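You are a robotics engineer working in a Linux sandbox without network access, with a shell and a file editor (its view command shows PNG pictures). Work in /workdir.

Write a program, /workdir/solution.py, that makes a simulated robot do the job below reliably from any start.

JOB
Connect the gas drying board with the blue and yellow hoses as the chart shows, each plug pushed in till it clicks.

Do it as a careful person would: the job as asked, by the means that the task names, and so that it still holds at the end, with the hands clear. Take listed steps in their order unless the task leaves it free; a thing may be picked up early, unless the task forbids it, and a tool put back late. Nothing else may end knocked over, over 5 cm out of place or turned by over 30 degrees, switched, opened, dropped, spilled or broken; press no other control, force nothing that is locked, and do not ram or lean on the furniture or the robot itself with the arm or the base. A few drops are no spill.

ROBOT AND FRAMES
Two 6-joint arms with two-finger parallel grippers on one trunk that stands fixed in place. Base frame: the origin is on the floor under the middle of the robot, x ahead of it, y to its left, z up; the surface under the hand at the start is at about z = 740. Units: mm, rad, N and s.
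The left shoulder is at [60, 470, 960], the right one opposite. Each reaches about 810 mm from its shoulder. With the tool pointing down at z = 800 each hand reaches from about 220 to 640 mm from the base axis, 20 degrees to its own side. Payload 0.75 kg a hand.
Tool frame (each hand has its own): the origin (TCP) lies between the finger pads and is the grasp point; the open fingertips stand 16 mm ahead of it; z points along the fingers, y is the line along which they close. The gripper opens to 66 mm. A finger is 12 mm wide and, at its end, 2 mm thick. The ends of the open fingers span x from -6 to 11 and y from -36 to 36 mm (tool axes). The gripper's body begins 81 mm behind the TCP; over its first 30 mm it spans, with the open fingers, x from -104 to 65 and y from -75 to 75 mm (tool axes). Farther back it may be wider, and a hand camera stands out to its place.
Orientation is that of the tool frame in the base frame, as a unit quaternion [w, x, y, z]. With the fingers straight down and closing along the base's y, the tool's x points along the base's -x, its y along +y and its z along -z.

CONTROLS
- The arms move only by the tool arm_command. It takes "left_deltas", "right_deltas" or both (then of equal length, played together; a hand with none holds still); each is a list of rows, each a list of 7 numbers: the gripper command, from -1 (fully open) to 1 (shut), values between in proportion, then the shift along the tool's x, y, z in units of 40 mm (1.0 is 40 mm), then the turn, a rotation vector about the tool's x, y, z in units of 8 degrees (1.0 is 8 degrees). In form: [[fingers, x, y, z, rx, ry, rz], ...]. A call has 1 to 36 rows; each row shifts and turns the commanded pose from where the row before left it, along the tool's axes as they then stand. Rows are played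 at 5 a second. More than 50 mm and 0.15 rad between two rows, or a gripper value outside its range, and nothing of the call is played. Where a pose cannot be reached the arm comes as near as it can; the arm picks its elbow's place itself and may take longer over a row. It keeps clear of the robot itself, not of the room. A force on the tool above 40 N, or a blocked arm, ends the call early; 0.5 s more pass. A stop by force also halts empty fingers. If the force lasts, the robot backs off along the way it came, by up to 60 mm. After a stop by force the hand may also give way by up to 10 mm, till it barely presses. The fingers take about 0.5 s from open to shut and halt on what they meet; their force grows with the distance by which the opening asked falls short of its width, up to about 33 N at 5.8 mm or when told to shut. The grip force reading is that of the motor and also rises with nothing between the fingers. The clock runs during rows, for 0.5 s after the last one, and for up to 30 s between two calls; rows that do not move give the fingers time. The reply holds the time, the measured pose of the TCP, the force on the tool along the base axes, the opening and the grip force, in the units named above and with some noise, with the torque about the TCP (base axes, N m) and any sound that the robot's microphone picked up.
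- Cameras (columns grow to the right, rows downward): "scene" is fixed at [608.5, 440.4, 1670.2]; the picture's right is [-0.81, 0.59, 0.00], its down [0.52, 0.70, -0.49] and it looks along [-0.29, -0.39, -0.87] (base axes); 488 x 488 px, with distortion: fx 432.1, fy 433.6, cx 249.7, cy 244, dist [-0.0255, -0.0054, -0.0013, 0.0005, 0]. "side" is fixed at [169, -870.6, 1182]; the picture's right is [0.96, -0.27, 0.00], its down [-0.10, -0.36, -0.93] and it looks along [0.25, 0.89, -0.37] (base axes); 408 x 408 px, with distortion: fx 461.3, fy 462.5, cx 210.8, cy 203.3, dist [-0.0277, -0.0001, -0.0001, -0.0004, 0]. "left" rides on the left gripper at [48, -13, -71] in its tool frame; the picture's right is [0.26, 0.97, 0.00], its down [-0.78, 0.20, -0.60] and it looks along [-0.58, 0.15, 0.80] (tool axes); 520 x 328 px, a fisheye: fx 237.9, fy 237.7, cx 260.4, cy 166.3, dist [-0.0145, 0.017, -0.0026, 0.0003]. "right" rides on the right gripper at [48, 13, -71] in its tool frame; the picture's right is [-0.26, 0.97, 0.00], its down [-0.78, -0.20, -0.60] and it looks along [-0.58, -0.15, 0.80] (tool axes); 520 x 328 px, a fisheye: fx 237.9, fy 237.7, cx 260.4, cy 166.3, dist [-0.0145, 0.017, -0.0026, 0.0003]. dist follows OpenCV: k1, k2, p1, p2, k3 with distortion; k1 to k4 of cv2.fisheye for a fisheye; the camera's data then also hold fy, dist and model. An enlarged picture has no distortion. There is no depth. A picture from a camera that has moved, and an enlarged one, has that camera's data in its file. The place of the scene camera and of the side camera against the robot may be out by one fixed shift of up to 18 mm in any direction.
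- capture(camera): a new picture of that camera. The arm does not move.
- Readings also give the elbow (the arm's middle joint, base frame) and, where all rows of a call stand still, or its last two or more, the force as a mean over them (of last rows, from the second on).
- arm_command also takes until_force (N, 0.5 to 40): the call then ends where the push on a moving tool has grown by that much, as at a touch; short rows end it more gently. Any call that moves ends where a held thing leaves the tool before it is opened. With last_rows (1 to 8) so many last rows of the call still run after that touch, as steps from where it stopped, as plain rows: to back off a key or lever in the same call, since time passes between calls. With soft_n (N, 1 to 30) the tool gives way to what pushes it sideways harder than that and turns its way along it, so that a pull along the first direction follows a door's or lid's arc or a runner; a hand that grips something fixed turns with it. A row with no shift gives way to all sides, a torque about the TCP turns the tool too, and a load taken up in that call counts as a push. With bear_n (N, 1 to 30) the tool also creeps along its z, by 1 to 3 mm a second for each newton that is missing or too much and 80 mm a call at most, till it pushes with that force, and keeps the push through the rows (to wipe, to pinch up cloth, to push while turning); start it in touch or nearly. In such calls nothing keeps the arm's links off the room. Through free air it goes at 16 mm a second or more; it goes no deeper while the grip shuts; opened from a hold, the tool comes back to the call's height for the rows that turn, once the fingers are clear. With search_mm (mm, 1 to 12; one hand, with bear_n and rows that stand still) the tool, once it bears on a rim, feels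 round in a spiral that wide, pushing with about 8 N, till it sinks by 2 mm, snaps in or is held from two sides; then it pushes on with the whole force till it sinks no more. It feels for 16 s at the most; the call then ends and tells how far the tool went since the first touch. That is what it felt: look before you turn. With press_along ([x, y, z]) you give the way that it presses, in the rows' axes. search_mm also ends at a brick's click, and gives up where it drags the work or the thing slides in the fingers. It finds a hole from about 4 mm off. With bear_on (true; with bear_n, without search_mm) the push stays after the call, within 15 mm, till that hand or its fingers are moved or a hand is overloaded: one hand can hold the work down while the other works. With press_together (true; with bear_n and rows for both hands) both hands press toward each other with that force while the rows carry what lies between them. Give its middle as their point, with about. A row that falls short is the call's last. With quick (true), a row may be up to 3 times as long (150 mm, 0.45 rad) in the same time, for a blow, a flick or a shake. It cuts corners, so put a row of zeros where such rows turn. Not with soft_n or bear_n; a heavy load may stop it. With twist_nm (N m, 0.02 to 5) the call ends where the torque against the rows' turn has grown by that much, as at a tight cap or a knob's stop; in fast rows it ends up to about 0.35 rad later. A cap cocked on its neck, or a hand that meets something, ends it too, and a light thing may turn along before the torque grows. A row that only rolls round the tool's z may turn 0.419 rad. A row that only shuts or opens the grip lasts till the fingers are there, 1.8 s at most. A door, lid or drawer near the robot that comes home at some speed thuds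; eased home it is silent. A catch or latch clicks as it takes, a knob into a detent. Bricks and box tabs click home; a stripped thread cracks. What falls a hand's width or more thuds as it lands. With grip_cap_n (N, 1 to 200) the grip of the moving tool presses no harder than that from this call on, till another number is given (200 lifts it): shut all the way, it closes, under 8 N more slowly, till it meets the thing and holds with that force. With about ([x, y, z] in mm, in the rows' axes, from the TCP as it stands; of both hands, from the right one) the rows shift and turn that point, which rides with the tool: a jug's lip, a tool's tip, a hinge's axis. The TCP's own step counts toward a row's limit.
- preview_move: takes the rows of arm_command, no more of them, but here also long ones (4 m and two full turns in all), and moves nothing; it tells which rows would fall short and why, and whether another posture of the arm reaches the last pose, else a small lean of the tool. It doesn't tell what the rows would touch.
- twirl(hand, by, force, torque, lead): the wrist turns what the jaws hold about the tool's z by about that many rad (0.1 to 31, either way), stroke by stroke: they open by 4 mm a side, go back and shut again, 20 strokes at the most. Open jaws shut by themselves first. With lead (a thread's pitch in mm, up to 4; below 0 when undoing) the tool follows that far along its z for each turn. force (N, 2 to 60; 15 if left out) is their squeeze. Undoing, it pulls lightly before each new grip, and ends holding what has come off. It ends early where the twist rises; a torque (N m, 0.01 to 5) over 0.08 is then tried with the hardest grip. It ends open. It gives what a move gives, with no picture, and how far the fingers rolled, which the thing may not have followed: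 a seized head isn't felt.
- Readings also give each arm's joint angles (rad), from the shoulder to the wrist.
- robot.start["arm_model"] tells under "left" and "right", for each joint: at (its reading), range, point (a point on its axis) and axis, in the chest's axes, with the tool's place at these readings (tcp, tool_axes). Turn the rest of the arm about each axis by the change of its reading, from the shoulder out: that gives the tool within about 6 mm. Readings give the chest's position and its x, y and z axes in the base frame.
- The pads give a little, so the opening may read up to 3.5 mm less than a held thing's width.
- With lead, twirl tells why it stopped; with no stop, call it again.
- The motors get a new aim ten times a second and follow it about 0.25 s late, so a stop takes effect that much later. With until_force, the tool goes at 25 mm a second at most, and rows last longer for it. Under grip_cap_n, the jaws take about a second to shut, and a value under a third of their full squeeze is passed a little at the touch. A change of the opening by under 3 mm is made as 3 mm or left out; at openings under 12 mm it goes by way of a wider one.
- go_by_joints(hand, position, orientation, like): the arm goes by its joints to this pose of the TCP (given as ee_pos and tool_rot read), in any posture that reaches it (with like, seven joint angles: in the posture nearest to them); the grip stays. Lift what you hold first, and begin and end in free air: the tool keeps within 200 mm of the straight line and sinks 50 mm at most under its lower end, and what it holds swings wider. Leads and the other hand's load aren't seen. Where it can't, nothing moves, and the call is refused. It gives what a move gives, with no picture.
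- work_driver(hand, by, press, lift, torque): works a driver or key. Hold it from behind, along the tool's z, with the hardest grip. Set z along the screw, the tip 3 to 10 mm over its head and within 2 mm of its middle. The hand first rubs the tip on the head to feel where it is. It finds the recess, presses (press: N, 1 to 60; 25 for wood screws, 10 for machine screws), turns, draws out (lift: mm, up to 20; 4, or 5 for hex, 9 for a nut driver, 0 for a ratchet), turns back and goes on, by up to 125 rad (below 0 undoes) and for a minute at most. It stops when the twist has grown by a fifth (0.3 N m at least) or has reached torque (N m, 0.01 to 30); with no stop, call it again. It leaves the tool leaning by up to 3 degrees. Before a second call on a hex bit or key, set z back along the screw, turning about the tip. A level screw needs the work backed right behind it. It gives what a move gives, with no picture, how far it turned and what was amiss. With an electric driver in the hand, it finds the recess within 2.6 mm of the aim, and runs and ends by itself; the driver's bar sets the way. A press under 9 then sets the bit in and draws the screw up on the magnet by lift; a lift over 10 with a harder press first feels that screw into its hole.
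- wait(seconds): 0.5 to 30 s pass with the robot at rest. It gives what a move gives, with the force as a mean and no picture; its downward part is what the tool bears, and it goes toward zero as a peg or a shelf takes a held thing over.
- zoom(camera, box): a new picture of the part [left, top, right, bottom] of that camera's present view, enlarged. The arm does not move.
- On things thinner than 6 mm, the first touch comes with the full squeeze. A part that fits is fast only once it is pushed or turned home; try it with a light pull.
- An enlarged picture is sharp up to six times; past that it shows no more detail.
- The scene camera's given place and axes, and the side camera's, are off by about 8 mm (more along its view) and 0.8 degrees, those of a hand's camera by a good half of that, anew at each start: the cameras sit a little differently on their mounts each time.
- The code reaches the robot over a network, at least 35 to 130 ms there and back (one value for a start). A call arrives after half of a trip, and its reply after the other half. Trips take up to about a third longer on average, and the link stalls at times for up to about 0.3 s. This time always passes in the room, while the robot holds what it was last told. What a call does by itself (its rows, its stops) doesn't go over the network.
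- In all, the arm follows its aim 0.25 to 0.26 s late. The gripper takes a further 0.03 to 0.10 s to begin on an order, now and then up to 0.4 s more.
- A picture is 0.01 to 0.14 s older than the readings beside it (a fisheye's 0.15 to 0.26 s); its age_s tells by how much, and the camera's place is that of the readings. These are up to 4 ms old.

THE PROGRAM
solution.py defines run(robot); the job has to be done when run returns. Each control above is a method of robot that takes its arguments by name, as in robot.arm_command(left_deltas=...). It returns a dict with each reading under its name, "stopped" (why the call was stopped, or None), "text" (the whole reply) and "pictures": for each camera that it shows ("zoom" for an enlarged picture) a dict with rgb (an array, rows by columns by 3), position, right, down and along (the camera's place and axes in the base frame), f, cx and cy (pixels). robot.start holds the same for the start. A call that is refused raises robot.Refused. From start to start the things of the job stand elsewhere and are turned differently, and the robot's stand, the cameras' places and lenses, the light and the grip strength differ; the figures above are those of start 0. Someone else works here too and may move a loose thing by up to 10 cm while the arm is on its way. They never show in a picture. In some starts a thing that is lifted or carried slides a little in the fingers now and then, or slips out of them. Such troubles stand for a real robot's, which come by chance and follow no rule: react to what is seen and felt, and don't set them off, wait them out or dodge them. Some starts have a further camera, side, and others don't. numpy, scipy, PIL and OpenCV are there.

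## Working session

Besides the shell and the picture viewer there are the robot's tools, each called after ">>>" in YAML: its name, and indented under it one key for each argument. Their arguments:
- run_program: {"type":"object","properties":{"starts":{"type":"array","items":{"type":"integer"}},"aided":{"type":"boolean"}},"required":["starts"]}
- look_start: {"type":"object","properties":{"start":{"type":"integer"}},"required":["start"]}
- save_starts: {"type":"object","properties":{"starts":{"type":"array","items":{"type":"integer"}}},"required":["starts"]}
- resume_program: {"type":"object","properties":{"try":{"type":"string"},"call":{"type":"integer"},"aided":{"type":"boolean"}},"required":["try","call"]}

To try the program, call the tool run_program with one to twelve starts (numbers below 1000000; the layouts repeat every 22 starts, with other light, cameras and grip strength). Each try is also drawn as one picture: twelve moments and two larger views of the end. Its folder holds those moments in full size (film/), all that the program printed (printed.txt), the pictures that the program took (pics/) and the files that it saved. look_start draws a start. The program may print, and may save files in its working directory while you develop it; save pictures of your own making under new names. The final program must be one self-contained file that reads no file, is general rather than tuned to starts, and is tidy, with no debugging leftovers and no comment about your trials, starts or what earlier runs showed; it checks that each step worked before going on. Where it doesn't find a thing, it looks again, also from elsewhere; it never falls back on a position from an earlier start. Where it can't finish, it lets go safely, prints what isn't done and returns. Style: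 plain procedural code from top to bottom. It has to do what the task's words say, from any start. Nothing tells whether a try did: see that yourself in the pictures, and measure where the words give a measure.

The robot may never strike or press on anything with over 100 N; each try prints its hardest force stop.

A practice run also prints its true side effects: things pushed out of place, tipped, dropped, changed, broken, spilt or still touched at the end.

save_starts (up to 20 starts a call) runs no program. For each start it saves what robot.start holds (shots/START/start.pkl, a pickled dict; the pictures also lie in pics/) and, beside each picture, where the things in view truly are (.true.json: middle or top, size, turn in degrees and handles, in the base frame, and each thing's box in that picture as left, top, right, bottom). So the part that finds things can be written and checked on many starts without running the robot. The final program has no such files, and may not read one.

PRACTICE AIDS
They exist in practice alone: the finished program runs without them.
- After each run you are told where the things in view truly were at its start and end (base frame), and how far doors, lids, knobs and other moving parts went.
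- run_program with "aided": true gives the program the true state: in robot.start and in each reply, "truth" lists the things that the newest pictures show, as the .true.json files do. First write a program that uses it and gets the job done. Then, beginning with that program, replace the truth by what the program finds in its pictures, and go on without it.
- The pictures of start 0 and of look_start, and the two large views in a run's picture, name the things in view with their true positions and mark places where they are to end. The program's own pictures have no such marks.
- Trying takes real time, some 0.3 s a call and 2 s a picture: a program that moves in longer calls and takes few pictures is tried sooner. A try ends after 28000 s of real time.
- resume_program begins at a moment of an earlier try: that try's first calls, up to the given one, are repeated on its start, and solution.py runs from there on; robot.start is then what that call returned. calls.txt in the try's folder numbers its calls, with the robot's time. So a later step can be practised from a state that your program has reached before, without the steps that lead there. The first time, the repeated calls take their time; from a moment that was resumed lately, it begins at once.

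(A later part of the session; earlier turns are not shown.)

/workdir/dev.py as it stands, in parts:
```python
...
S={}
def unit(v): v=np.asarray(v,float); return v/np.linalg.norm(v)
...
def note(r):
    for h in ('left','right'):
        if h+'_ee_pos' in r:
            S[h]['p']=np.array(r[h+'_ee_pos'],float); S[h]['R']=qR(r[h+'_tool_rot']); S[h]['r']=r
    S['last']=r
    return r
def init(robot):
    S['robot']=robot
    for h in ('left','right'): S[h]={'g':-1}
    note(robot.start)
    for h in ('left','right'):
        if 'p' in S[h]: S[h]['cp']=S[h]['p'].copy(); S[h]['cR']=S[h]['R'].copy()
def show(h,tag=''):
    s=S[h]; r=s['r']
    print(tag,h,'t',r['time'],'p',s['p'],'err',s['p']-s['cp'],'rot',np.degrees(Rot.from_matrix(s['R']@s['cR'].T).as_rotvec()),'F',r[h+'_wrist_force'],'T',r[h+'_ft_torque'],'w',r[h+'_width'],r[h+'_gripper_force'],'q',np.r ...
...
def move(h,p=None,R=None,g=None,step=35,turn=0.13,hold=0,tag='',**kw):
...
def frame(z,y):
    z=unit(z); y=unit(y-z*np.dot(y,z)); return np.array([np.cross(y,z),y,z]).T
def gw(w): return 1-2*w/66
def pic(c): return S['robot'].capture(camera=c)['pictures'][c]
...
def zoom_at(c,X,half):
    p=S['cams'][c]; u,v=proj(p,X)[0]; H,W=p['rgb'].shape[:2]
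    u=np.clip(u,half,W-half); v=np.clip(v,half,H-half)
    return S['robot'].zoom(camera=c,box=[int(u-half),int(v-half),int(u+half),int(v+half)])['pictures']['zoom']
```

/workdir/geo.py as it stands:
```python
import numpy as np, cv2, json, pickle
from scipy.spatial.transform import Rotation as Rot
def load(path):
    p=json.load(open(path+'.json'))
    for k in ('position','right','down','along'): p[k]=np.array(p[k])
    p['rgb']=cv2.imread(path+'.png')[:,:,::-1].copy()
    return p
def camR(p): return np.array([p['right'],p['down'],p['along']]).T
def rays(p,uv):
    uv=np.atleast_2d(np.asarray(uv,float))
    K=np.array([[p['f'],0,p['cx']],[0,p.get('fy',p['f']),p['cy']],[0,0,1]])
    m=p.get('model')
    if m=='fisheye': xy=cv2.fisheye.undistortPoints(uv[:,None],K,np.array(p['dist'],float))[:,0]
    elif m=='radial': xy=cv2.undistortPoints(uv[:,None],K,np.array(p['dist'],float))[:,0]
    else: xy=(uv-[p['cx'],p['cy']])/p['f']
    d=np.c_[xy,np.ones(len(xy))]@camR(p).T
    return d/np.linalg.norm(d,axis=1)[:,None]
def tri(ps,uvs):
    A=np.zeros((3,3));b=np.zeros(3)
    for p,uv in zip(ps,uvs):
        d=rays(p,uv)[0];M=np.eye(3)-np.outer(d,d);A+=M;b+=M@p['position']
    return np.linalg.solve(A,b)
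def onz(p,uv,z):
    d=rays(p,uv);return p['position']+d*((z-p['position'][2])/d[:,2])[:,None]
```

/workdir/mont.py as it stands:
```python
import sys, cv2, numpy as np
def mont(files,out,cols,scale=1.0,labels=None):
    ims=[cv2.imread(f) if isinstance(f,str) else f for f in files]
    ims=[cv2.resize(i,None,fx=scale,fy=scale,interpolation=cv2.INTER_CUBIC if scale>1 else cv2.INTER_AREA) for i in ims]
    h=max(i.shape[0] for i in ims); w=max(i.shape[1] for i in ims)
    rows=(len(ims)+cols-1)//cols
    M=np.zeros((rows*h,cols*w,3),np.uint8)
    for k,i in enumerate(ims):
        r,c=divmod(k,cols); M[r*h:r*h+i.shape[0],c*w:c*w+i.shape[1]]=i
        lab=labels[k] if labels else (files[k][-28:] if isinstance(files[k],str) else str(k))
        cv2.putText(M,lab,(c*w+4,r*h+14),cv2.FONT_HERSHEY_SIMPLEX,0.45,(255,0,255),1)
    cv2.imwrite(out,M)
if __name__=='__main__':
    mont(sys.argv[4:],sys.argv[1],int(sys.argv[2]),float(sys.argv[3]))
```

View /workdir/v/a.png

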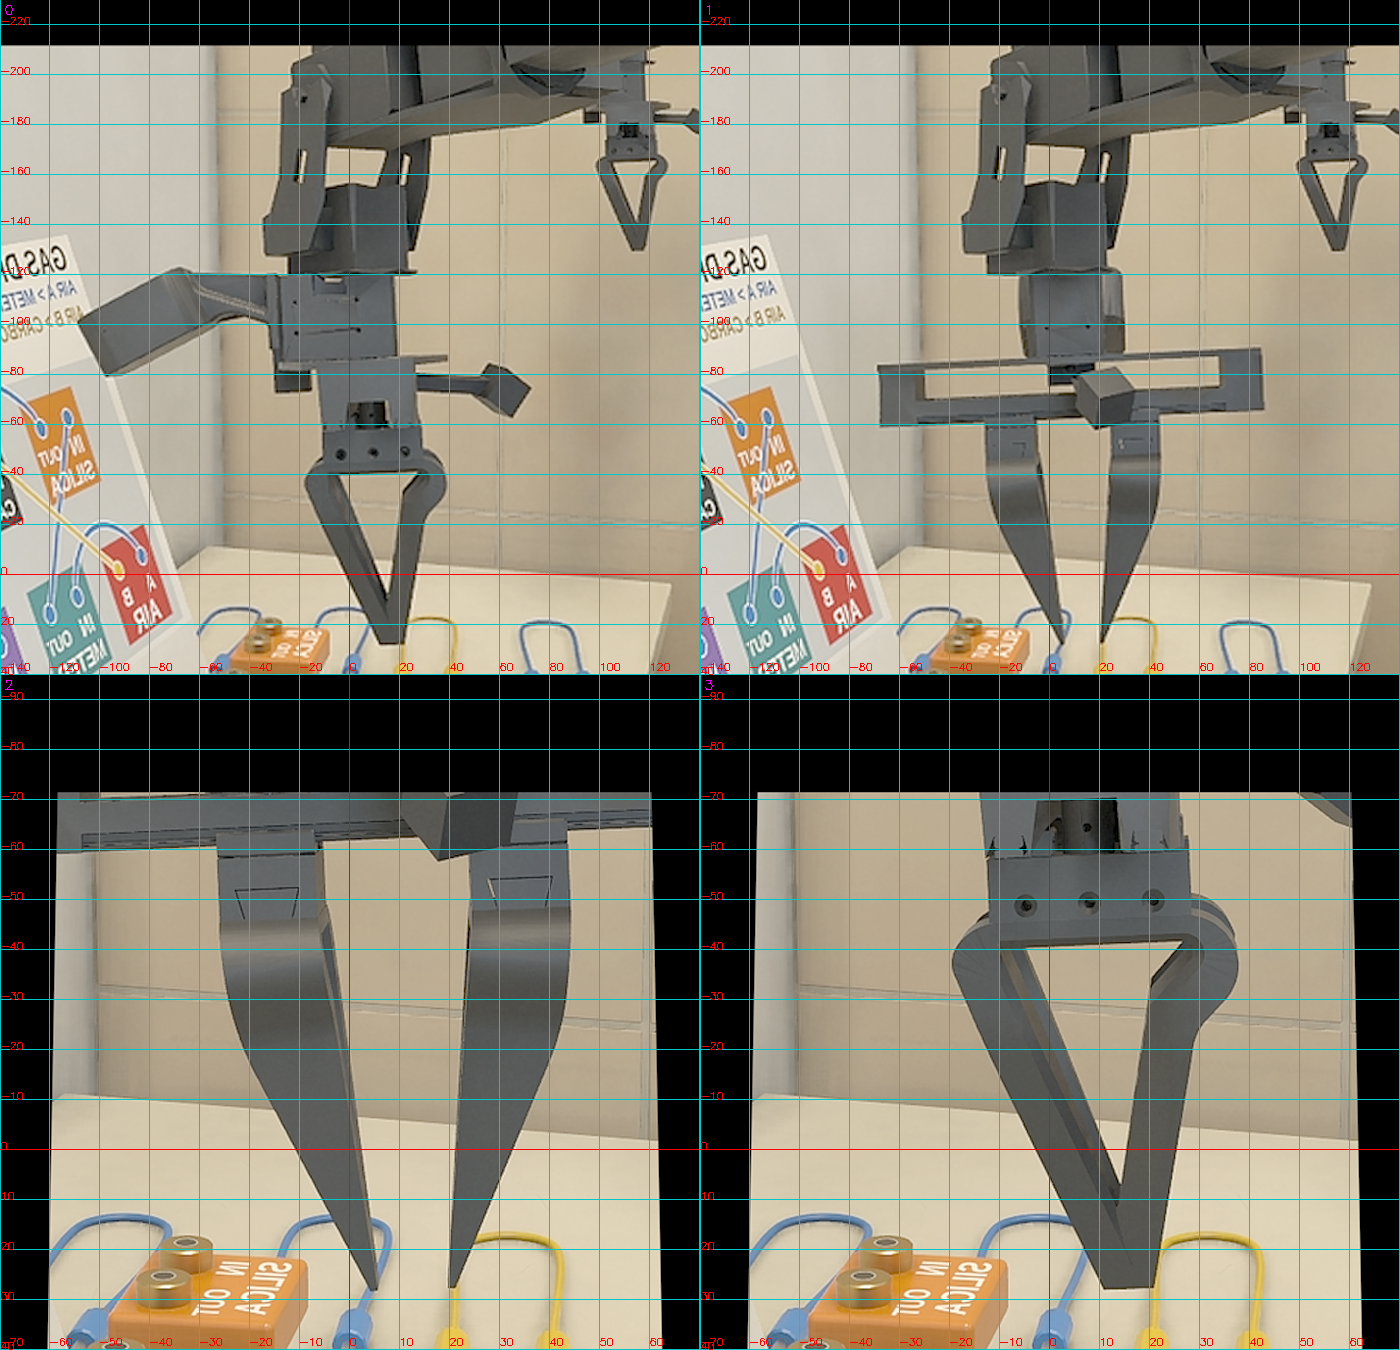

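```bash
cd /workdir; cat >> dev.py <<'E'
UP=np.array([0,0,1.])
def settle(h,p,n=3,tol=0.7,tag=''):
    for i in range(n):
        e=np.asarray(p)-S[h]['p']
        if np.linalg.norm(e)<tol: break
        move(h,S[h]['cp']+e,hold=1,tag=tag+'settle')
def pickR(a,th):
    th=np.radians(th); z=a*np.cos(th)-UP*np.sin(th); R=frame(z,np.cross(UP,a))
    return R if R[:,0]@a>0 else frame(z,-R[:,1])
def insR(az,th):
    th=np.radians(th); az=np.radians(az); d=np.array([np.cos(az),np.sin(az),0]); z=d*np.sin(th)-UP*np.cos(th); R=frame(z,np.cross(UP,d))
    return R if R[2,0]<0 else frame(z,-R[:,1])
E
cat > e3.py <<'E'
def run(robot):
    init(robot); S['cams']=robot.start['pictures']
    h='left'; P=np.array([353,266,747.]); a=unit([-0.14,-0.99,0])
    R=pickR(a,55)
    move('right',[250,-450,1100])
    G=P-R@[2,0,8]-a*1
    move(h,G+[0,0,150],R,gw(36),hold=2)
    move(h,G+[0,0,25],R,hold=2); pic(h)
    move(h,G+[0,0,-15],R,step=4,until_force=6); pic(h); zoom_at('scene',P,80)
    move(h,g=1,hold=3); pic(h)
    move(h,S[h]['cp']+[0,0,200],step=20,hold=2); pic(h)
    R=insR(-30,55); K=np.array([411,125,781.])
    move(h,K+[-40,60,220],R,step=20,hold=2); pic(h); zoom_at('side',K+[0,0,120],130)
    move(h,K+[0,0,55]-R@[2,0,8],R,step=10,hold=2); pic(h); zoom_at('side',K+[0,0,60],100); zoom_at('scene',K,100)
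    robot.zoom(camera=h,box=[180,10,380,210])
E
cat dev.py e3.py > solution.py
```

```text
(no output)
```

>>> run_program:
  starts: [0]

```text
start 0: the program ran to its end; ended at 25 s after 19 calls; force stops 0; side effects: gb blue0 hose b is still touched; picture: runs/007_start0/film.png
truly, at the start (base frame, mm): blue gas hose middle [354.0, 364.0, 743.0]; blue hose plug middle [314.0, 275.0, 747.0], turned 163.0 degrees; blue hose plug middle [353.0, 266.0, 747.0], turned -8.0 degrees; blue gas hose middle [346.0, -362.0, 743.0]; blue hose plug middle [312.0, -270.0, 747.0], turned 12.0 degrees; blue hose plug middle [351.0, -264.0, 747.0], turned -175.0 degrees; blue gas hose middle [534.0, 353.0, 743.0]; blue hose plug middle [498.0, 261.0, 747.0], turned 165.0 degrees; blue hose plug middle [538.0, 255.0, 747.0], turned -5.0 degrees; blue gas hose middle [554.0, -400.0, 743.0]; blue hose plug middle [528.0, -305.0, 747.0], turned 6.0 degrees; blue hose plug middle [568.0, -303.0, 747.0], turned -180.0 degrees; blue gas hose middle [631.0, 327.0, 743.0]; blue hose plug middle [600.0, 234.0, 747.0], turned 169.0 degrees; blue hose plug middle [640.0, 229.0, 747.0], turned -2.0 degrees; yellow gas hose middle [455.0, 349.0, 743.0]
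truly, at the end (base frame, mm): blue gas hose middle [479.0, 173.0, 832.0]; blue hose plug middle [399.0, 232.0, 754.0], turned 88.0 degrees; blue hose plug middle [429.0, 137.0, 841.0], turned 163.0 degrees; blue gas hose middle [346.0, -362.0, 743.0]; blue hose plug middle [312.0, -270.0, 747.0], turned 12.0 degrees; blue hose plug middle [351.0, -264.0, 747.0], turned -175.0 degrees; blue gas hose middle [534.0, 353.0, 743.0]; blue hose plug middle [498.0, 261.0, 747.0], turned 165.0 degrees; blue hose plug middle [538.0, 255.0, 747.0], turned -5.0 degrees; blue gas hose middle [554.0, -400.0, 743.0]; blue hose plug middle [528.0, -305.0, 747.0], turned 6.0 degrees; blue hose plug middle [568.0, -303.0, 747.0], turned -180.0 degrees; blue gas hose middle [631.0, 327.0, 743.0]; blue hose plug middle [600.0, 234.0, 747.0], turned 169.0 degrees; blue hose plug middle [640.0, 229.0, 747.0], turned -2.0 degrees; yellow gas hose middle [455.0, 349.0, 743.0]
 right t 2.8 p [ 250.9 -448.9 1099.3] err [ 0.9  1.1 -0.7] rot [ 0.6 -0.1 -0. ] F [7.1, 1.2, 4.0] T [-0.08, -0.28, -0.02] w 66.0 0.1 q [  6. -31.   0. 111.  -0. 100.   6.] stop None []
 left t 6.1 p [354.1 273.7 905.6] err [0.1 0.5 3.2] rot [-0.4 -0.5 -0.5] F [0.9, 0.7, 4.8] T [0.07, 0.24, -0.29] w 36.0 0.0 q [ 15.   5.   0. 123.  44.  56.  69.] stop None []
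 left t 7.9 p [355.3 271.2 782. ] err [ 1.3 -2.   4.6] rot [-0.5 -0.2  0.2] F [0.1, 0.7, 5.1] T [-0.14, 0.19, -0.25] w 36.0 0.1 q [ 15.  25.   0. 127.  61.  41.  45.] stop None []
 left t 10.6 p [353.4 271.7 748.6] err [-0.6 -1.5 11.2] rot [-0.4  0.6  0.6] F [-1.3, 0.1, 1.4] T [0.07, 0.03, 0.13] w 36.2 0.5 q [ 15.  31.   0. 126.  66.  39.  39.] stop stopped in row 10 (left hand): the force on the tool changed by as much as was asked; the commanded pose now lies on the row's line, as far along as the tool got [('stopped in row 10 (left hand)', "the force on the tool changed by as much as was asked; the commanded pose now lies on the row's line, as far along as the tool got")]
 left t 12.3 p [353.1 270.8 749. ] err [-0.3 -0.9  0.4] rot [ 0.   0.1 -0.4] F [-3.1, 1.1, 1.3] T [-0.22, 0.17, 0.01] w 12.4 32.4 q [ 15.  31.   0. 126.  66.  39.  39.] stop None []
 left t 15.4 p [349.6 273.  942.6] err [-3.8  1.3 -6. ] rot [ 0.5  0.6 -0.6] F [0.9, -1.1, -8.5] T [-0.06, -0.31, 0.2] w 12.4 32.9 q [ 15.   1.   0. 120.  40.  62.  77.] stop None []
 left t 20.2 p [369.6 184.8 996.6] err [-1.4 -0.2 -4.4] rot [ 0.8 -0.2  0. ] F [4.6, -5.0, -2.5] T [0.18, -0.09, 0.12] w 12.4 32.7 q [ 51. -10.   0. 131. -71.  18.  81.] stop None []
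 left t 25.0 p [405.8 128.1 841.6] err [-0.5  0.4 -0.6] rot [ 0.6 -0.2 -0.3] F [-3.9, 5.4, 5.2] T [0.1, 0.35, -0.01] w 12.4 32.9 q [  52.   23.    0.  125. -138.   27.  154.] stop None []
```

```bash
cd /workdir; R=runs/007_start0/pics; python3 mont.py v/a.png 4 0.9 $(ls $R/*.png | tail -n +5)
```

```text
(no output)
```

View /workdir/v/a.png

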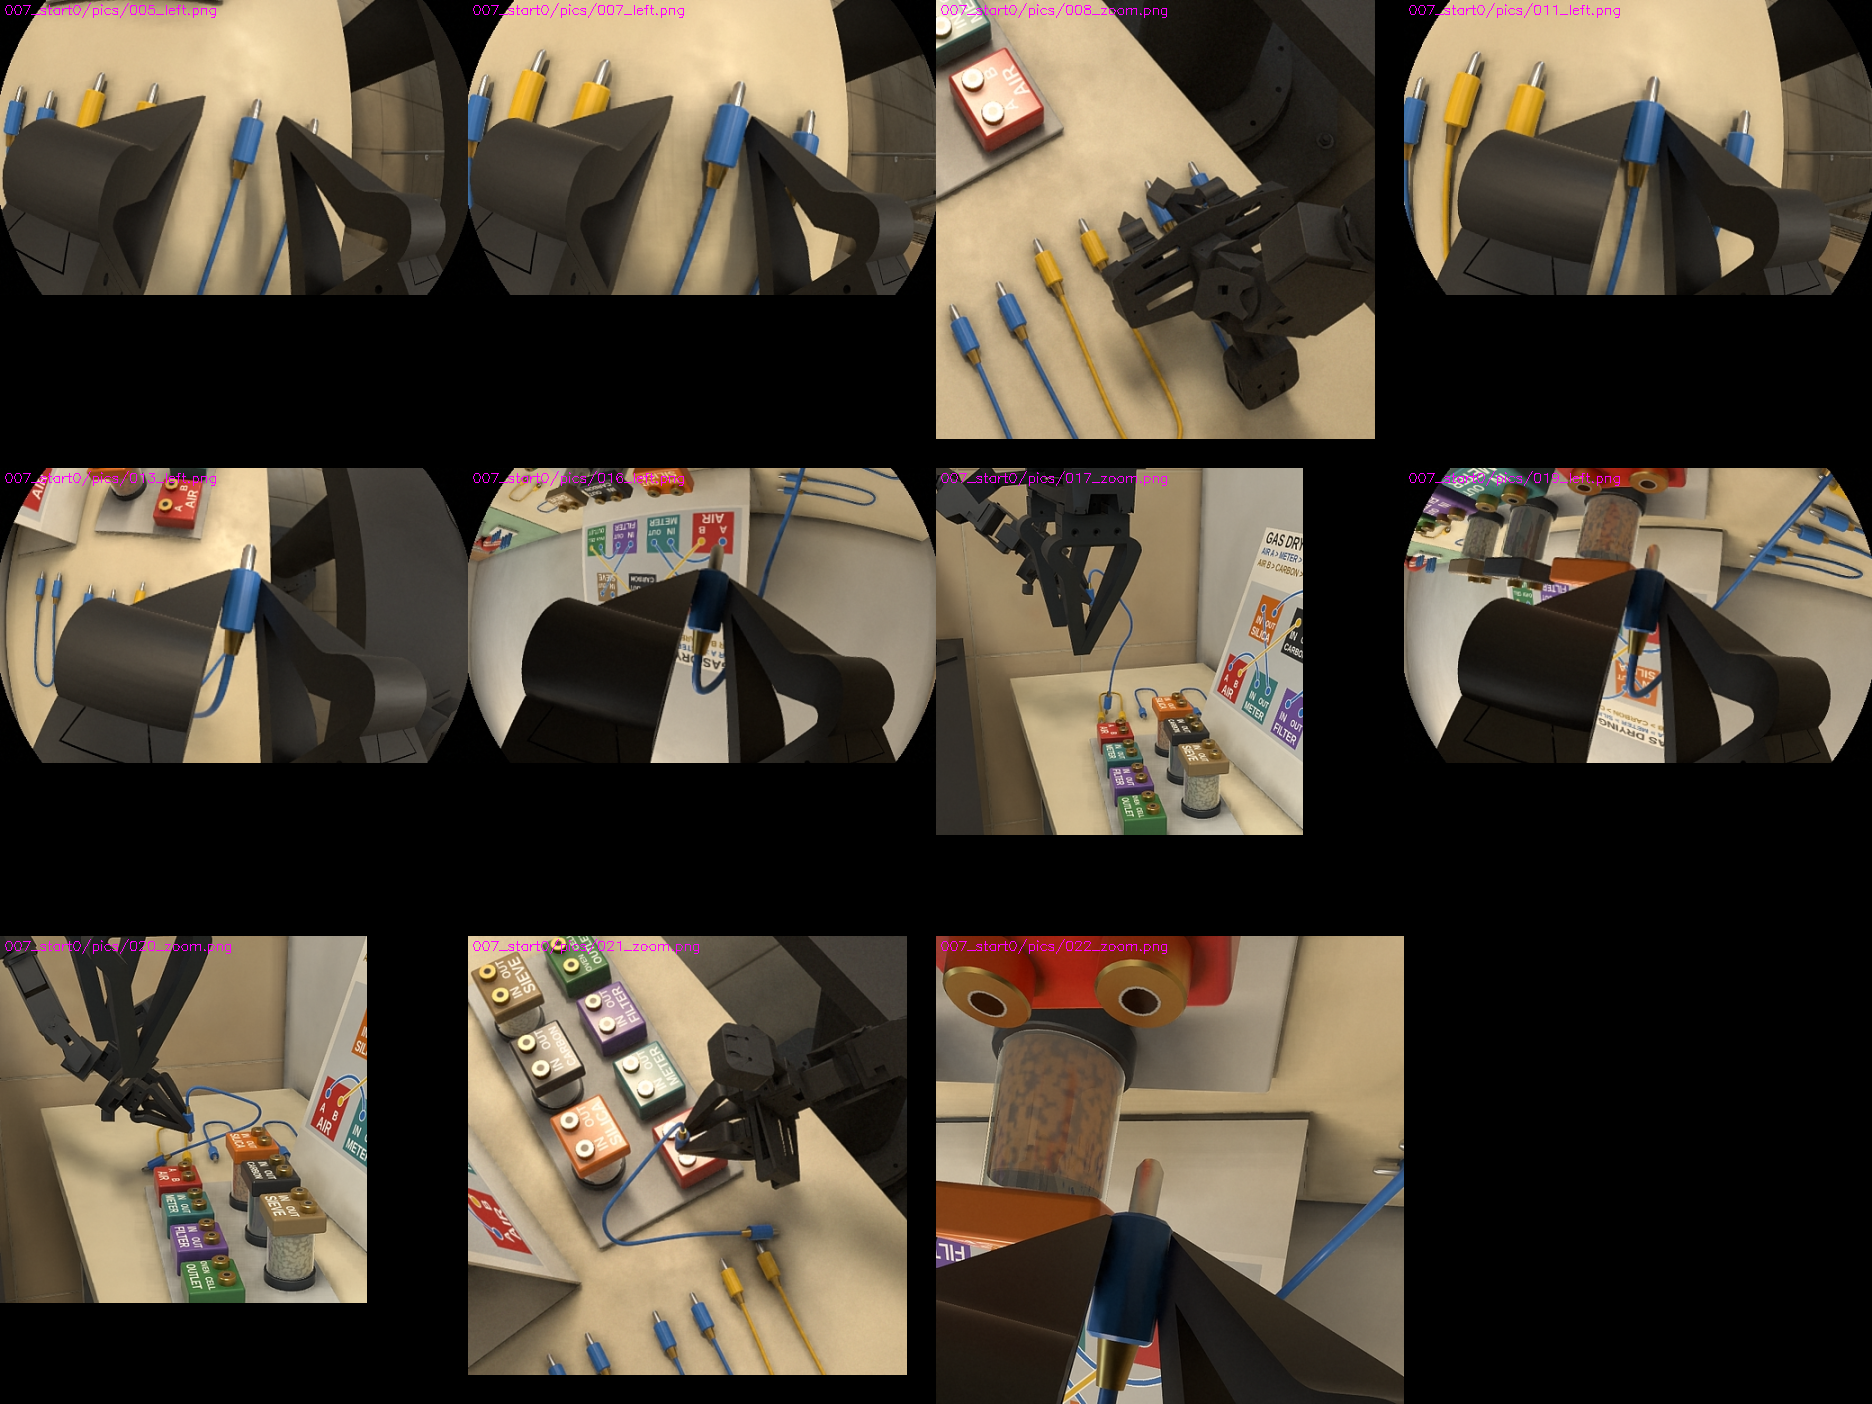

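```bash
cd /workdir; cat runs/007_start0/calls.txt | tail -8; python3 - <<'E'
from geo import *
np.set_printoptions(precision=1,suppress=True)
p=load('runs/007_start0/pics/022_zoom')
f=lambda u,v:np.array([u-936,v-936])/0.9
for z in (775,780,785,790):
    Q=onz(p,[f(987,1003),f(1140,1001),f(1094,1001),f(1188,1001)],z); print(Q[:2],np.linalg.norm(Q[0]-Q[1]),np.linalg.norm(Q[2]-Q[3]))
d=rays(p,[f(1087,1333),f(1153,1342),f(1113,1217),f(1172,1228),f(1151,1160),f(1120,1338)])
D1=14/np.arccos(d[0]@d[1]);D2=14/np.arccos(d[2]@d[3]);print(D1,D2)
print(p['position']+D1*(d[0]+d[1])/2,p['position']+D2*(d[2]+d[3])/2,p['position']+(D2+2)*d[4])
a=load('runs/007_start0/pics/020_zoom');b=load('runs/007_start0/pics/021_zoom')
g=lambda u,v:np.array([u,v-936])/0.9
k=lambda u,v:np.array([u-468,v-936])/0.9
print(tri([a,b],[g(190,1122),k(682,1138)]),tri([a,b],[g(186,1166),k(687,1159)]))
E
```

```text
12 20.2 s arm_command
13 20.3 s capture
14 20.4 s zoom
15 25.0 s arm_command
16 25.0 s capture
17 25.1 s zoom
18 25.2 s zoom
19 25.3 s zoom
[[410.   76.2 775. ]
 [413.4 116.1 775. ]] 40.02879152037459 21.87817217903439
[[403.9  82.3 780. ]
 [407.  119.3 780. ]] 37.094129385449776 20.274200611656504
[[397.8  88.5 785. ]
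 [400.7 122.5 785. ]] 34.15946725052497 18.670229044278603
[[391.6  94.6 790. ]
 [394.3 125.7 790. ]] 31.224805115600134 17.06625747690071
91.15432958187279 103.3493554467657
[411.4 128.2 849. ] [420.9 124.4 822.3] [419.1 124.1 808.3]
[417.5 126.3 837.9] [412.2 125.8 778. ]
```

```bash
cd /workdir; cat > e4.py <<'E'
def run(robot):
    init(robot); S['cams']=pickle.load(open('/workdir/shots/0/start.pkl','rb'))['pictures']
    print(robot.start.keys())
    h='left'; S[h]['g']=1
    R=insR(-30,55); K=np.array([411,125,781.])
    S[h]['cp']=K+[0,0,55]-R@[2,0,8]; S[h]['cR']=R
    def look(): robot.zoom(camera=h,box=[180,10,380,210]); zoom_at('side',K+[0,0,20],35); zoom_at('scene',K,45)
    move(h,S[h]['cp']+[-6,0,-22],step=10,hold=2); look()
    move(h,S[h]['cp']+[0,0,-25],step=3,until_force=5); look()
    dn=list(S[h]['R'].T@[0,0,-1.])
    r=note(robot.arm_command(left_deltas=[[1,0,0,0,0,0,0]]*5,bear_n=20,search_mm=5,press_along=dn)); show(h); print(r['text']); look()
E
cat dev.py e4.py > solution.py
```

```text
(no output)
```

>>> resume_program:
  try: "runs/007_start0"
  call: 15

```text
start 0: the program ran to its end; ended at 43 s after 12 calls; force stops 0; side effects: gb blue0 hose b is still touched; picture: runs/008_start0/film.png
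truly, at the start (base frame, mm): blue gas hose middle [354.0, 364.0, 743.0]; blue hose plug middle [314.0, 275.0, 747.0], turned 163.0 degrees; blue hose plug middle [353.0, 266.0, 747.0], turned -8.0 degrees; blue gas hose middle [346.0, -362.0, 743.0]; blue hose plug middle [312.0, -270.0, 747.0], turned 12.0 degrees; blue hose plug middle [351.0, -264.0, 747.0], turned -175.0 degrees; blue gas hose middle [534.0, 353.0, 743.0]; blue hose plug middle [498.0, 261.0, 747.0], turned 165.0 degrees; blue hose plug middle [538.0, 255.0, 747.0], turned -5.0 degrees; blue gas hose middle [554.0, -400.0, 743.0]; blue hose plug middle [528.0, -305.0, 747.0], turned 6.0 degrees; blue hose plug middle [568.0, -303.0, 747.0], turned -180.0 degrees; blue gas hose middle [631.0, 327.0, 743.0]; blue hose plug middle [600.0, 234.0, 747.0], turned 169.0 degrees; blue hose plug middle [640.0, 229.0, 747.0], turned -2.0 degrees; yellow gas hose middle [455.0, 349.0, 743.0]
truly, at the end (base frame, mm): blue gas hose middle [474.0, 166.0, 784.0]; blue hose plug middle [373.0, 229.0, 747.0], turned 65.0 degrees; blue hose plug middle [437.0, 134.0, 805.0], turned 165.0 degrees; blue gas hose middle [346.0, -362.0, 743.0]; blue hose plug middle [312.0, -270.0, 747.0], turned 12.0 degrees; blue hose plug middle [351.0, -264.0, 747.0], turned -175.0 degrees; blue gas hose middle [534.0, 353.0, 743.0]; blue hose plug middle [498.0, 261.0, 747.0], turned 165.0 degrees; blue hose plug middle [538.0, 255.0, 747.0], turned -5.0 degrees; blue gas hose middle [554.0, -400.0, 743.0]; blue hose plug middle [528.0, -305.0, 747.0], turned 6.0 degrees; blue hose plug middle [568.0, -303.0, 747.0], turned -180.0 degrees; blue gas hose middle [631.0, 327.0, 743.0]; blue hose plug middle [600.0, 234.0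, 747.0], turned 169.0 degrees; blue hose plug middle [640.0, 229.0, 747.0], turned -2.0 degrees; yellow gas hose middle [455.0, 349.0, 743.0]
', 'right_wrist_force', 'right_mean force', 'right_ft_torque', 'right_width', 'right_gripper_force', 'right_joint angles', 'right_elbow', "left joints allow a turn about the tool's z of", 'chest position', 'chest axes', 'pictures', 'arm_model'])
 left t 26.6 p [403.1 125.3 824.1] err [ 2.8 -2.4  3.9] rot [ 0.  -0.6 -0.2] F [1.3, -2.0, 3.7] T [0.08, 0.33, -0.01] w 12.4 33.2 q [  53.   27.    0.  125. -142.   31.  159.] stop None []
 left t 28.7 p [402.1 125.2 812.2] err [ 1.8 -2.5 17. ] rot [ 0.2 -1.1 -0.3] F [1.2, 0.4, -1.5] T [-0.05, -0.12, -0.08] w 12.4 33.2 q [  53.   29.    0.  125. -144.   33.  161.] stop stopped in row 7 (left hand): the force on the tool changed by as much as was asked; the commanded pose now lies on the row's line, as far along as the tool got [('stopped in row 7 (left hand)', "the force on the tool changed by as much as was asked; the commanded pose now lies on the row's line, as far along as the tool got")]
 left t 42.6 p [412.6 125.8 802.8] err [10.5  0.6 -9.4] rot [-0.9 -1.3 -0. ] F [-1.0, 1.9, 0.4] T [0.03, 0.06, -0.17] w 12.4 33.3 q [  52.   32.    0.  124. -148.   35.  164.] stop stopped in row 5 (left hand): it sank and bears again, or is held from two sides; the commanded pose is now the measured one [('the left tool went since the first touch', [10.8, 1.6, -9.1]), ('stopped in row 5 (left hand)', 'it sank and bears again, or is held from two sides; the commanded pose is now the measured one')]
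time: 42.6
left_ee_pos: [412.6, 125.8, 802.8]
left_tool_rot: [0.464, 0.232, 0.846, -0.121]
left_wrist_force: [-1.0, 1.9, 0.4]
left_mean force: [-2.59, 1.97, 11.35]
left_ft_torque: [0.03, 0.06, -0.17]
left_width: 12.4
left_gripper_force: 33.3
left_joint angles: [0.899, 0.553, 0.0, 2.161, -2.576, 0.616, 2.861]
left_elbow: [190.0, 307.0, 1183.9]
right_ee_pos: [250.1, -448.8, 1099.1]
right_tool_rot: [-0.003, -0.001, 1.0, 0.001]
right_wrist_force: [-0.1, -0.3, -1.2]
right_mean force: [-0.24, -0.11, -0.25]
right_ft_torque: [-0.02, 0.01, -0.01]
right_width: 66.0
right_gripper_force: 0.0
right_joint angles: [0.108, -0.539, 0.0, 1.941, 0.002, 1.747, 0.106]
right_elbow: [-42.7, -481.0, 1247.9]
left joints allow a turn about the tool's z of: [5.934, -0.175]
the left tool went since the first touch: [10.8, 1.6, -9.1]
chest position: [-0.1, 0.1, 960.1]
chest axes: [[1.0, 0.0, 0.0001], [0.0, 1.0, 0.0], [-0.0001, 0.0, 1.0]]
stopped in row 5 (left hand): it sank and bears again, or is held from two sides; the commanded pose is now the measured one
```

```bash
cd /workdir; R=runs/008_start0/pics; python3 mont.py v/a.png 3 0.85 $(ls $R/*zoom.png | tail -n 9)
```

```text
(no output)
```

View /workdir/v/a.png

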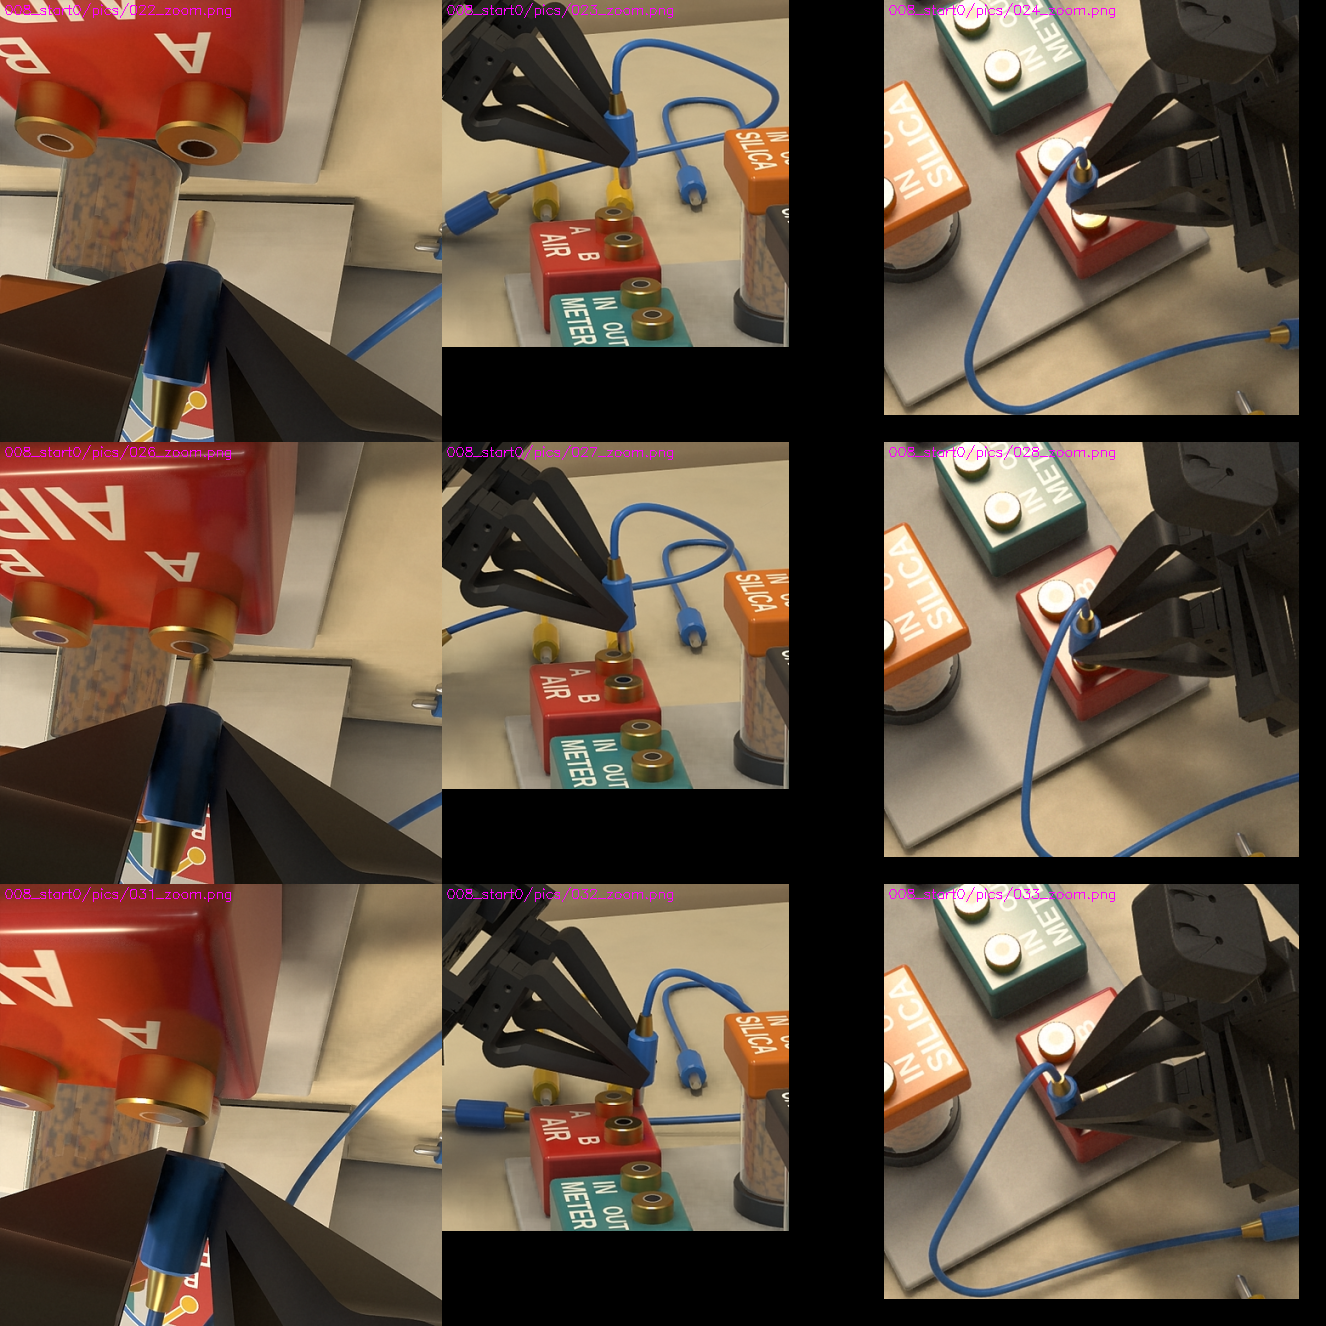

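```bash
cd /workdir; cat > e4.py <<'E'
def run(robot):
    init(robot); S['cams']=pickle.load(open('/workdir/shots/0/start.pkl','rb'))['pictures']
    h='left'; S[h]['g']=1
    R=insR(-30,55); K=np.array([411,125,781.])
    S[h]['cp']=K+[0,0,55]-R@[2,0,8]; S[h]['cR']=R
    def look(): robot.zoom(camera=h,box=[180,10,380,210]); zoom_at('side',K+[0,0,20],35)
    move(h,S[h]['cp']+[-13,0,-22],step=10,hold=2); 
    settle(h,[397.5,125.8,820]); look()
    for i in range(12):
        r=move(h,S[h]['cp']+[0,0,-4],step=2,hold=2)
        if i in(2,4,7,11): look()
        if r['stopped']: break
    move(h,g=gw(24),hold=3); look()
E
cat dev.py e4.py > solution.py
```

```text
(no output)
```

>>> resume_program:
  try: "runs/007_start0"
  call: 15

```text
start 0: the program ran to its end; ended at 48 s after 29 calls; force stops 0; side effects: gb board is still touched; gb blue0 hose b is still touched; picture: runs/009_start0/film.png
truly, at the start (base frame, mm): blue gas hose middle [354.0, 364.0, 743.0]; blue hose plug middle [314.0, 275.0, 747.0], turned 163.0 degrees; blue hose plug middle [353.0, 266.0, 747.0], turned -8.0 degrees; blue gas hose middle [346.0, -362.0, 743.0]; blue hose plug middle [312.0, -270.0, 747.0], turned 12.0 degrees; blue hose plug middle [351.0, -264.0, 747.0], turned -175.0 degrees; blue gas hose middle [534.0, 353.0, 743.0]; blue hose plug middle [498.0, 261.0, 747.0], turned 165.0 degrees; blue hose plug middle [538.0, 255.0, 747.0], turned -5.0 degrees; blue gas hose middle [554.0, -400.0, 743.0]; blue hose plug middle [528.0, -305.0, 747.0], turned 6.0 degrees; blue hose plug middle [568.0, -303.0, 747.0], turned -180.0 degrees; blue gas hose middle [631.0, 327.0, 743.0]; blue hose plug middle [600.0, 234.0, 747.0], turned 169.0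 degrees; blue hose plug middle [640.0, 229.0, 747.0], turned -2.0 degrees; yellow gas hose middle [455.0, 349.0, 743.0]
truly, at the end (base frame, mm): blue gas hose middle [471.0, 185.0, 775.0]; blue hose plug middle [364.0, 227.0, 747.0], turned 72.0 degrees; blue hose plug middle [434.0, 129.0, 800.0], turned 176.0 degrees; blue gas hose middle [346.0, -362.0, 743.0]; blue hose plug middle [312.0, -270.0, 747.0], turned 12.0 degrees; blue hose plug middle [351.0, -264.0, 747.0], turned -175.0 degrees; blue gas hose middle [534.0, 353.0, 743.0]; blue hose plug middle [498.0, 261.0, 747.0], turned 165.0 degrees; blue hose plug middle [538.0, 255.0, 747.0], turned -5.0 degrees; blue gas hose middle [554.0, -400.0, 743.0]; blue hose plug middle [528.0, -305.0, 747.0], turned 6.0 degrees; blue hose plug middle [568.0, -303.0, 747.0], turned -180.0 degrees; blue gas hose middle [631.0, 327.0, 743.0]; blue hose plug middle [600.0, 234.0, 747.0], turned 169.0 degrees; blue hose plug middle [640.0, 229.0, 747.0], turned -2.0 degrees; yellow gas hose middle [455.0, 349.0, 743.0]
 0.  126. -141.   31.  158.] stop None []
 left t 31.0 p [397.5 126.3 817. ] err [-0.9  0.1 -1.3] rot [ 0.6 -0.2 -0.4] F [-0.8, 1.5, 3.4] T [0.09, 0.36, -0.02] w 12.4 33.6 q [  53.   27.    0.  126. -142.   31.  159.] stop None []
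 left t 32.4 p [397.9 126.5 815.7] err [-0.5  0.3  1.4] rot [ 0.4 -0.4 -0.3] F [-1.5, 2.5, 4.1] T [0.1, 0.35, -0.02] w 12.4 32.8 q [  53.   28.    0.  126. -142.   32.  160.] stop None []
 left t 33.7 p [397.9 125.9 812.3] err [-0.5 -0.3  2. ] rot [ 0.5 -0.4 -0.3] F [-4.4, 5.3, 8.1] T [0.09, 0.32, 0.0] w 12.4 32.8 q [  53.   28.    0.  125. -142.   32.  160.] stop None []
 left t 35.3 p [399.  124.2 811.8] err [ 0.6 -2.   5.5] rot [ 0.2 -1.  -0.5] F [-5.9, 5.8, 11.6] T [0.11, 0.34, 0.06] w 12.4 33.2 q [  53.   29.    0.  125. -143.   33.  161.] stop None []
 left t 36.6 p [399.7 123.2 811.8] err [ 1.3 -3.   9.5] rot [-0.3 -1.4 -0.5] F [-8.3, 8.3, 16.2] T [0.16, 0.4, 0.05] w 12.4 33.3 q [  53.   29.    0.  125. -144.   34.  162.] stop None []
 left t 38.2 p [400.2 122.7 811.6] err [ 1.8 -3.5 13.3] rot [-0.5 -1.8 -0.6] F [-9.4, 8.6, 19.6] T [0.23, 0.37, 0.1] w 12.4 33.0 q [  53.   30.    0.  125. -144.   34.  162.] stop None []
 left t 39.5 p [401.3 122.1 811.2] err [ 2.9 -4.1 16.9] rot [-0.7 -2.3 -0.5] F [-11.7, 12.3, 23.8] T [0.24, 0.35, 0.1] w 12.4 32.5 q [  53.   30.    0.  125. -145.   35.  162.] stop None []
 left t 40.9 p [403.3 120.8 810.5] err [ 4.9 -5.4 20.2] rot [-1.2 -2.7 -0.6] F [-9.9, 10.0, 24.5] T [0.23, 0.34, 0.05] w 12.4 32.9 q [  53.   30.    0.  125. -146.   36.  163.] stop None []
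 left t 42.4 p [406.  119.3 809.6] err [ 7.6 -6.9 23.3] rot [-1.4 -3.1 -0.5] F [-6.1, 8.5, 22.9] T [0.18, 0.23, 0.03] w 12.4 32.3 q [  53.   31.    0.  124. -146.   36.  164.] stop None []
 left t 43.8 p [408.1 118.  808.7] err [ 9.7 -8.2 26.4] rot [-1.8 -3.3 -0.4] F [-3.9, 5.3, 23.8] T [0.18, 0.26, 0.03] w 12.4 33.0 q [  53.   32.    0.  124. -147.   37.  164.] stop None []
 left t 45.1 p [410.4 116.8 806.8] err [12.  -9.4 28.5] rot [-2.2 -3.8 -0.2] F [-1.3, 4.5, 25.4] T [0.17, 0.26, -0.03] w 12.4 32.9 q [  53.   32.    0.  123. -147.   37.  165.] stop None []
 left t 46.5 p [413.2 115.4 804. ] err [ 14.8 -10.8  29.7] rot [-2.4 -4.  -0.1] F [1.8, 1.6, 24.1] T [0.14, 0.21, -0.09] w 12.4 32.8 q [  53.   33.    0.  123. -148.   38.  165.] stop None []
 left t 48.3 p [406.9 117.7 791. ] err [ 8.5 -8.5 16.7] rot [-2.  -2.1 -0.2] F [1.5, -1.9, 13.2] T [-0.1, 0.33, -0.01] w 24.2 0.1 q [  53.   34.    0.  123. -148.   37.  167.] stop None []
```

```bash
cd /workdir; R=$(ls -d runs/* | tail -1); cat $R/printed.txt | cut -c1-230; python3 mont.py v/a.png 4 0.8 $(ls $R/pics/*zoom.png | tail -n 12)
```

```text
 left t 26.5 p [396.4 125.8 824.6] err [ 3.1 -1.9  4.4] rot [ 0.  -0.6 -0.2] F [1.4, -2.1, 3.7] T [0.08, 0.33, -0.01] w 12.4 33.2 q [  54.   26.    0.  126. -141.   31.  158.] stop None []
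settle left t 27.5 p [395.7 126.7 817. ] err [ 1.3 -1.   1.4] rot [ 0.3 -0.4 -0.2] F [-0.5, 1.4, 4.3] T [0.12, 0.34, 0.02] w 12.4 33.3 q [  54.   27.    0.  126. -142.   32.  160.] stop None []
settle left t 28.5 p [395.3 126.4 816.3] err [-0.9 -0.4 -2.3] rot [ 0.7 -0.3 -0.6] F [-3.6, 4.6, -0.8] T [-0.05, -0.32, 0.02] w 12.4 32.7 q [  54.   27.    0.  126. -142.   32.  159.] stop None []
settle left t 29.4 p [396.9 127.3 815.7] err [-1.5  1.1 -6.6] rot [ 1.1 -0.1 -0.5] F [-3.4, 2.8, -4.9] T [-0.08, -0.35, 0.03] w 12.4 32.7 q [  53.   27.    0.  126. -141.   31.  158.] stop None []
 left t 31.0 p [397.5 126.3 817. ] err [-0.9  0.1 -1.3] rot [ 0.6 -0.2 -0.4] F [-0.8, 1.5, 3.4] T [0.09, 0.36, -0.02] w 12.4 33.6 q [  53.   27.    0.  126. -142.   31.  159.] stop None []
 left t 32.4 p [397.9 126.5 815.7] err [-0.5  0.3  1.4] rot [ 0.4 -0.4 -0.3] F [-1.5, 2.5, 4.1] T [0.1, 0.35, -0.02] w 12.4 32.8 q [  53.   28.    0.  126. -142.   32.  160.] stop None []
 left t 33.7 p [397.9 125.9 812.3] err [-0.5 -0.3  2. ] rot [ 0.5 -0.4 -0.3] F [-4.4, 5.3, 8.1] T [0.09, 0.32, 0.0] w 12.4 32.8 q [  53.   28.    0.  125. -142.   32.  160.] stop None []
 left t 35.3 p [399.  124.2 811.8] err [ 0.6 -2.   5.5] rot [ 0.2 -1.  -0.5] F [-5.9, 5.8, 11.6] T [0.11, 0.34, 0.06] w 12.4 33.2 q [  53.   29.    0.  125. -143.   33.  161.] stop None []
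 left t 36.6 p [399.7 123.2 811.8] err [ 1.3 -3.   9.5] rot [-0.3 -1.4 -0.5] F [-8.3, 8.3, 16.2] T [0.16, 0.4, 0.05] w 12.4 33.3 q [  53.   29.    0.  125. -144.   34.  162.] stop None []
 left t 38.2 p [400.2 122.7 811.6] err [ 1.8 -3.5 13.3] rot [-0.5 -1.8 -0.6] F [-9.4, 8.6, 19.6] T [0.23, 0.37, 0.1] w 12.4 33.0 q [  53.   30.    0.  125. -144.   34.  162.] stop None []
 left t 39.5 p [401.3 122.1 811.2] err [ 2.9 -4.1 16.9] rot [-0.7 -2.3 -0.5] F [-11.7, 12.3, 23.8] T [0.24, 0.35, 0.1] w 12.4 32.5 q [  53.   30.    0.  125. -145.   35.  162.] stop None []
 left t 40.9 p [403.3 120.8 810.5] err [ 4.9 -5.4 20.2] rot [-1.2 -2.7 -0.6] F [-9.9, 10.0, 24.5] T [0.23, 0.34, 0.05] w 12.4 32.9 q [  53.   30.    0.  125. -146.   36.  163.] stop None []
 left t 42.4 p [406.  119.3 809.6] err [ 7.6 -6.9 23.3] rot [-1.4 -3.1 -0.5] F [-6.1, 8.5, 22.9] T [0.18, 0.23, 0.03] w 12.4 32.3 q [  53.   31.    0.  124. -146.   36.  164.] stop None []
 left t 43.8 p [408.1 118.  808.7] err [ 9.7 -8.2 26.4] rot [-1.8 -3.3 -0.4] F [-3.9, 5.3, 23.8] T [0.18, 0.26, 0.03] w 12.4 33.0 q [  53.   32.    0.  124. -147.   37.  164.] stop None []
 left t 45.1 p [410.4 116.8 806.8] err [12.  -9.4 28.5] rot [-2.2 -3.8 -0.2] F [-1.3, 4.5, 25.4] T [0.17, 0.26, -0.03] w 12.4 32.9 q [  53.   32.    0.  123. -147.   37.  165.] stop None []
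 left t 46.5 p [413.2 115.4 804. ] err [ 14.8 -10.8  29.7] rot [-2.4 -4.  -0.1] F [1.8, 1.6, 24.1] T [0.14, 0.21, -0.09] w 12.4 32.8 q [  53.   33.    0.  123. -148.   38.  165.] stop None []
 left t 48.3 p [406.9 117.7 791. ] err [ 8.5 -8.5 16.7] rot [-2.  -2.1 -0.2] F [1.5, -1.9, 13.2] T [-0.1, 0.33, -0.01] w 24.2 0.1 q [  53.   34.    0.  123. -148.   37.  167.] stop None []
```

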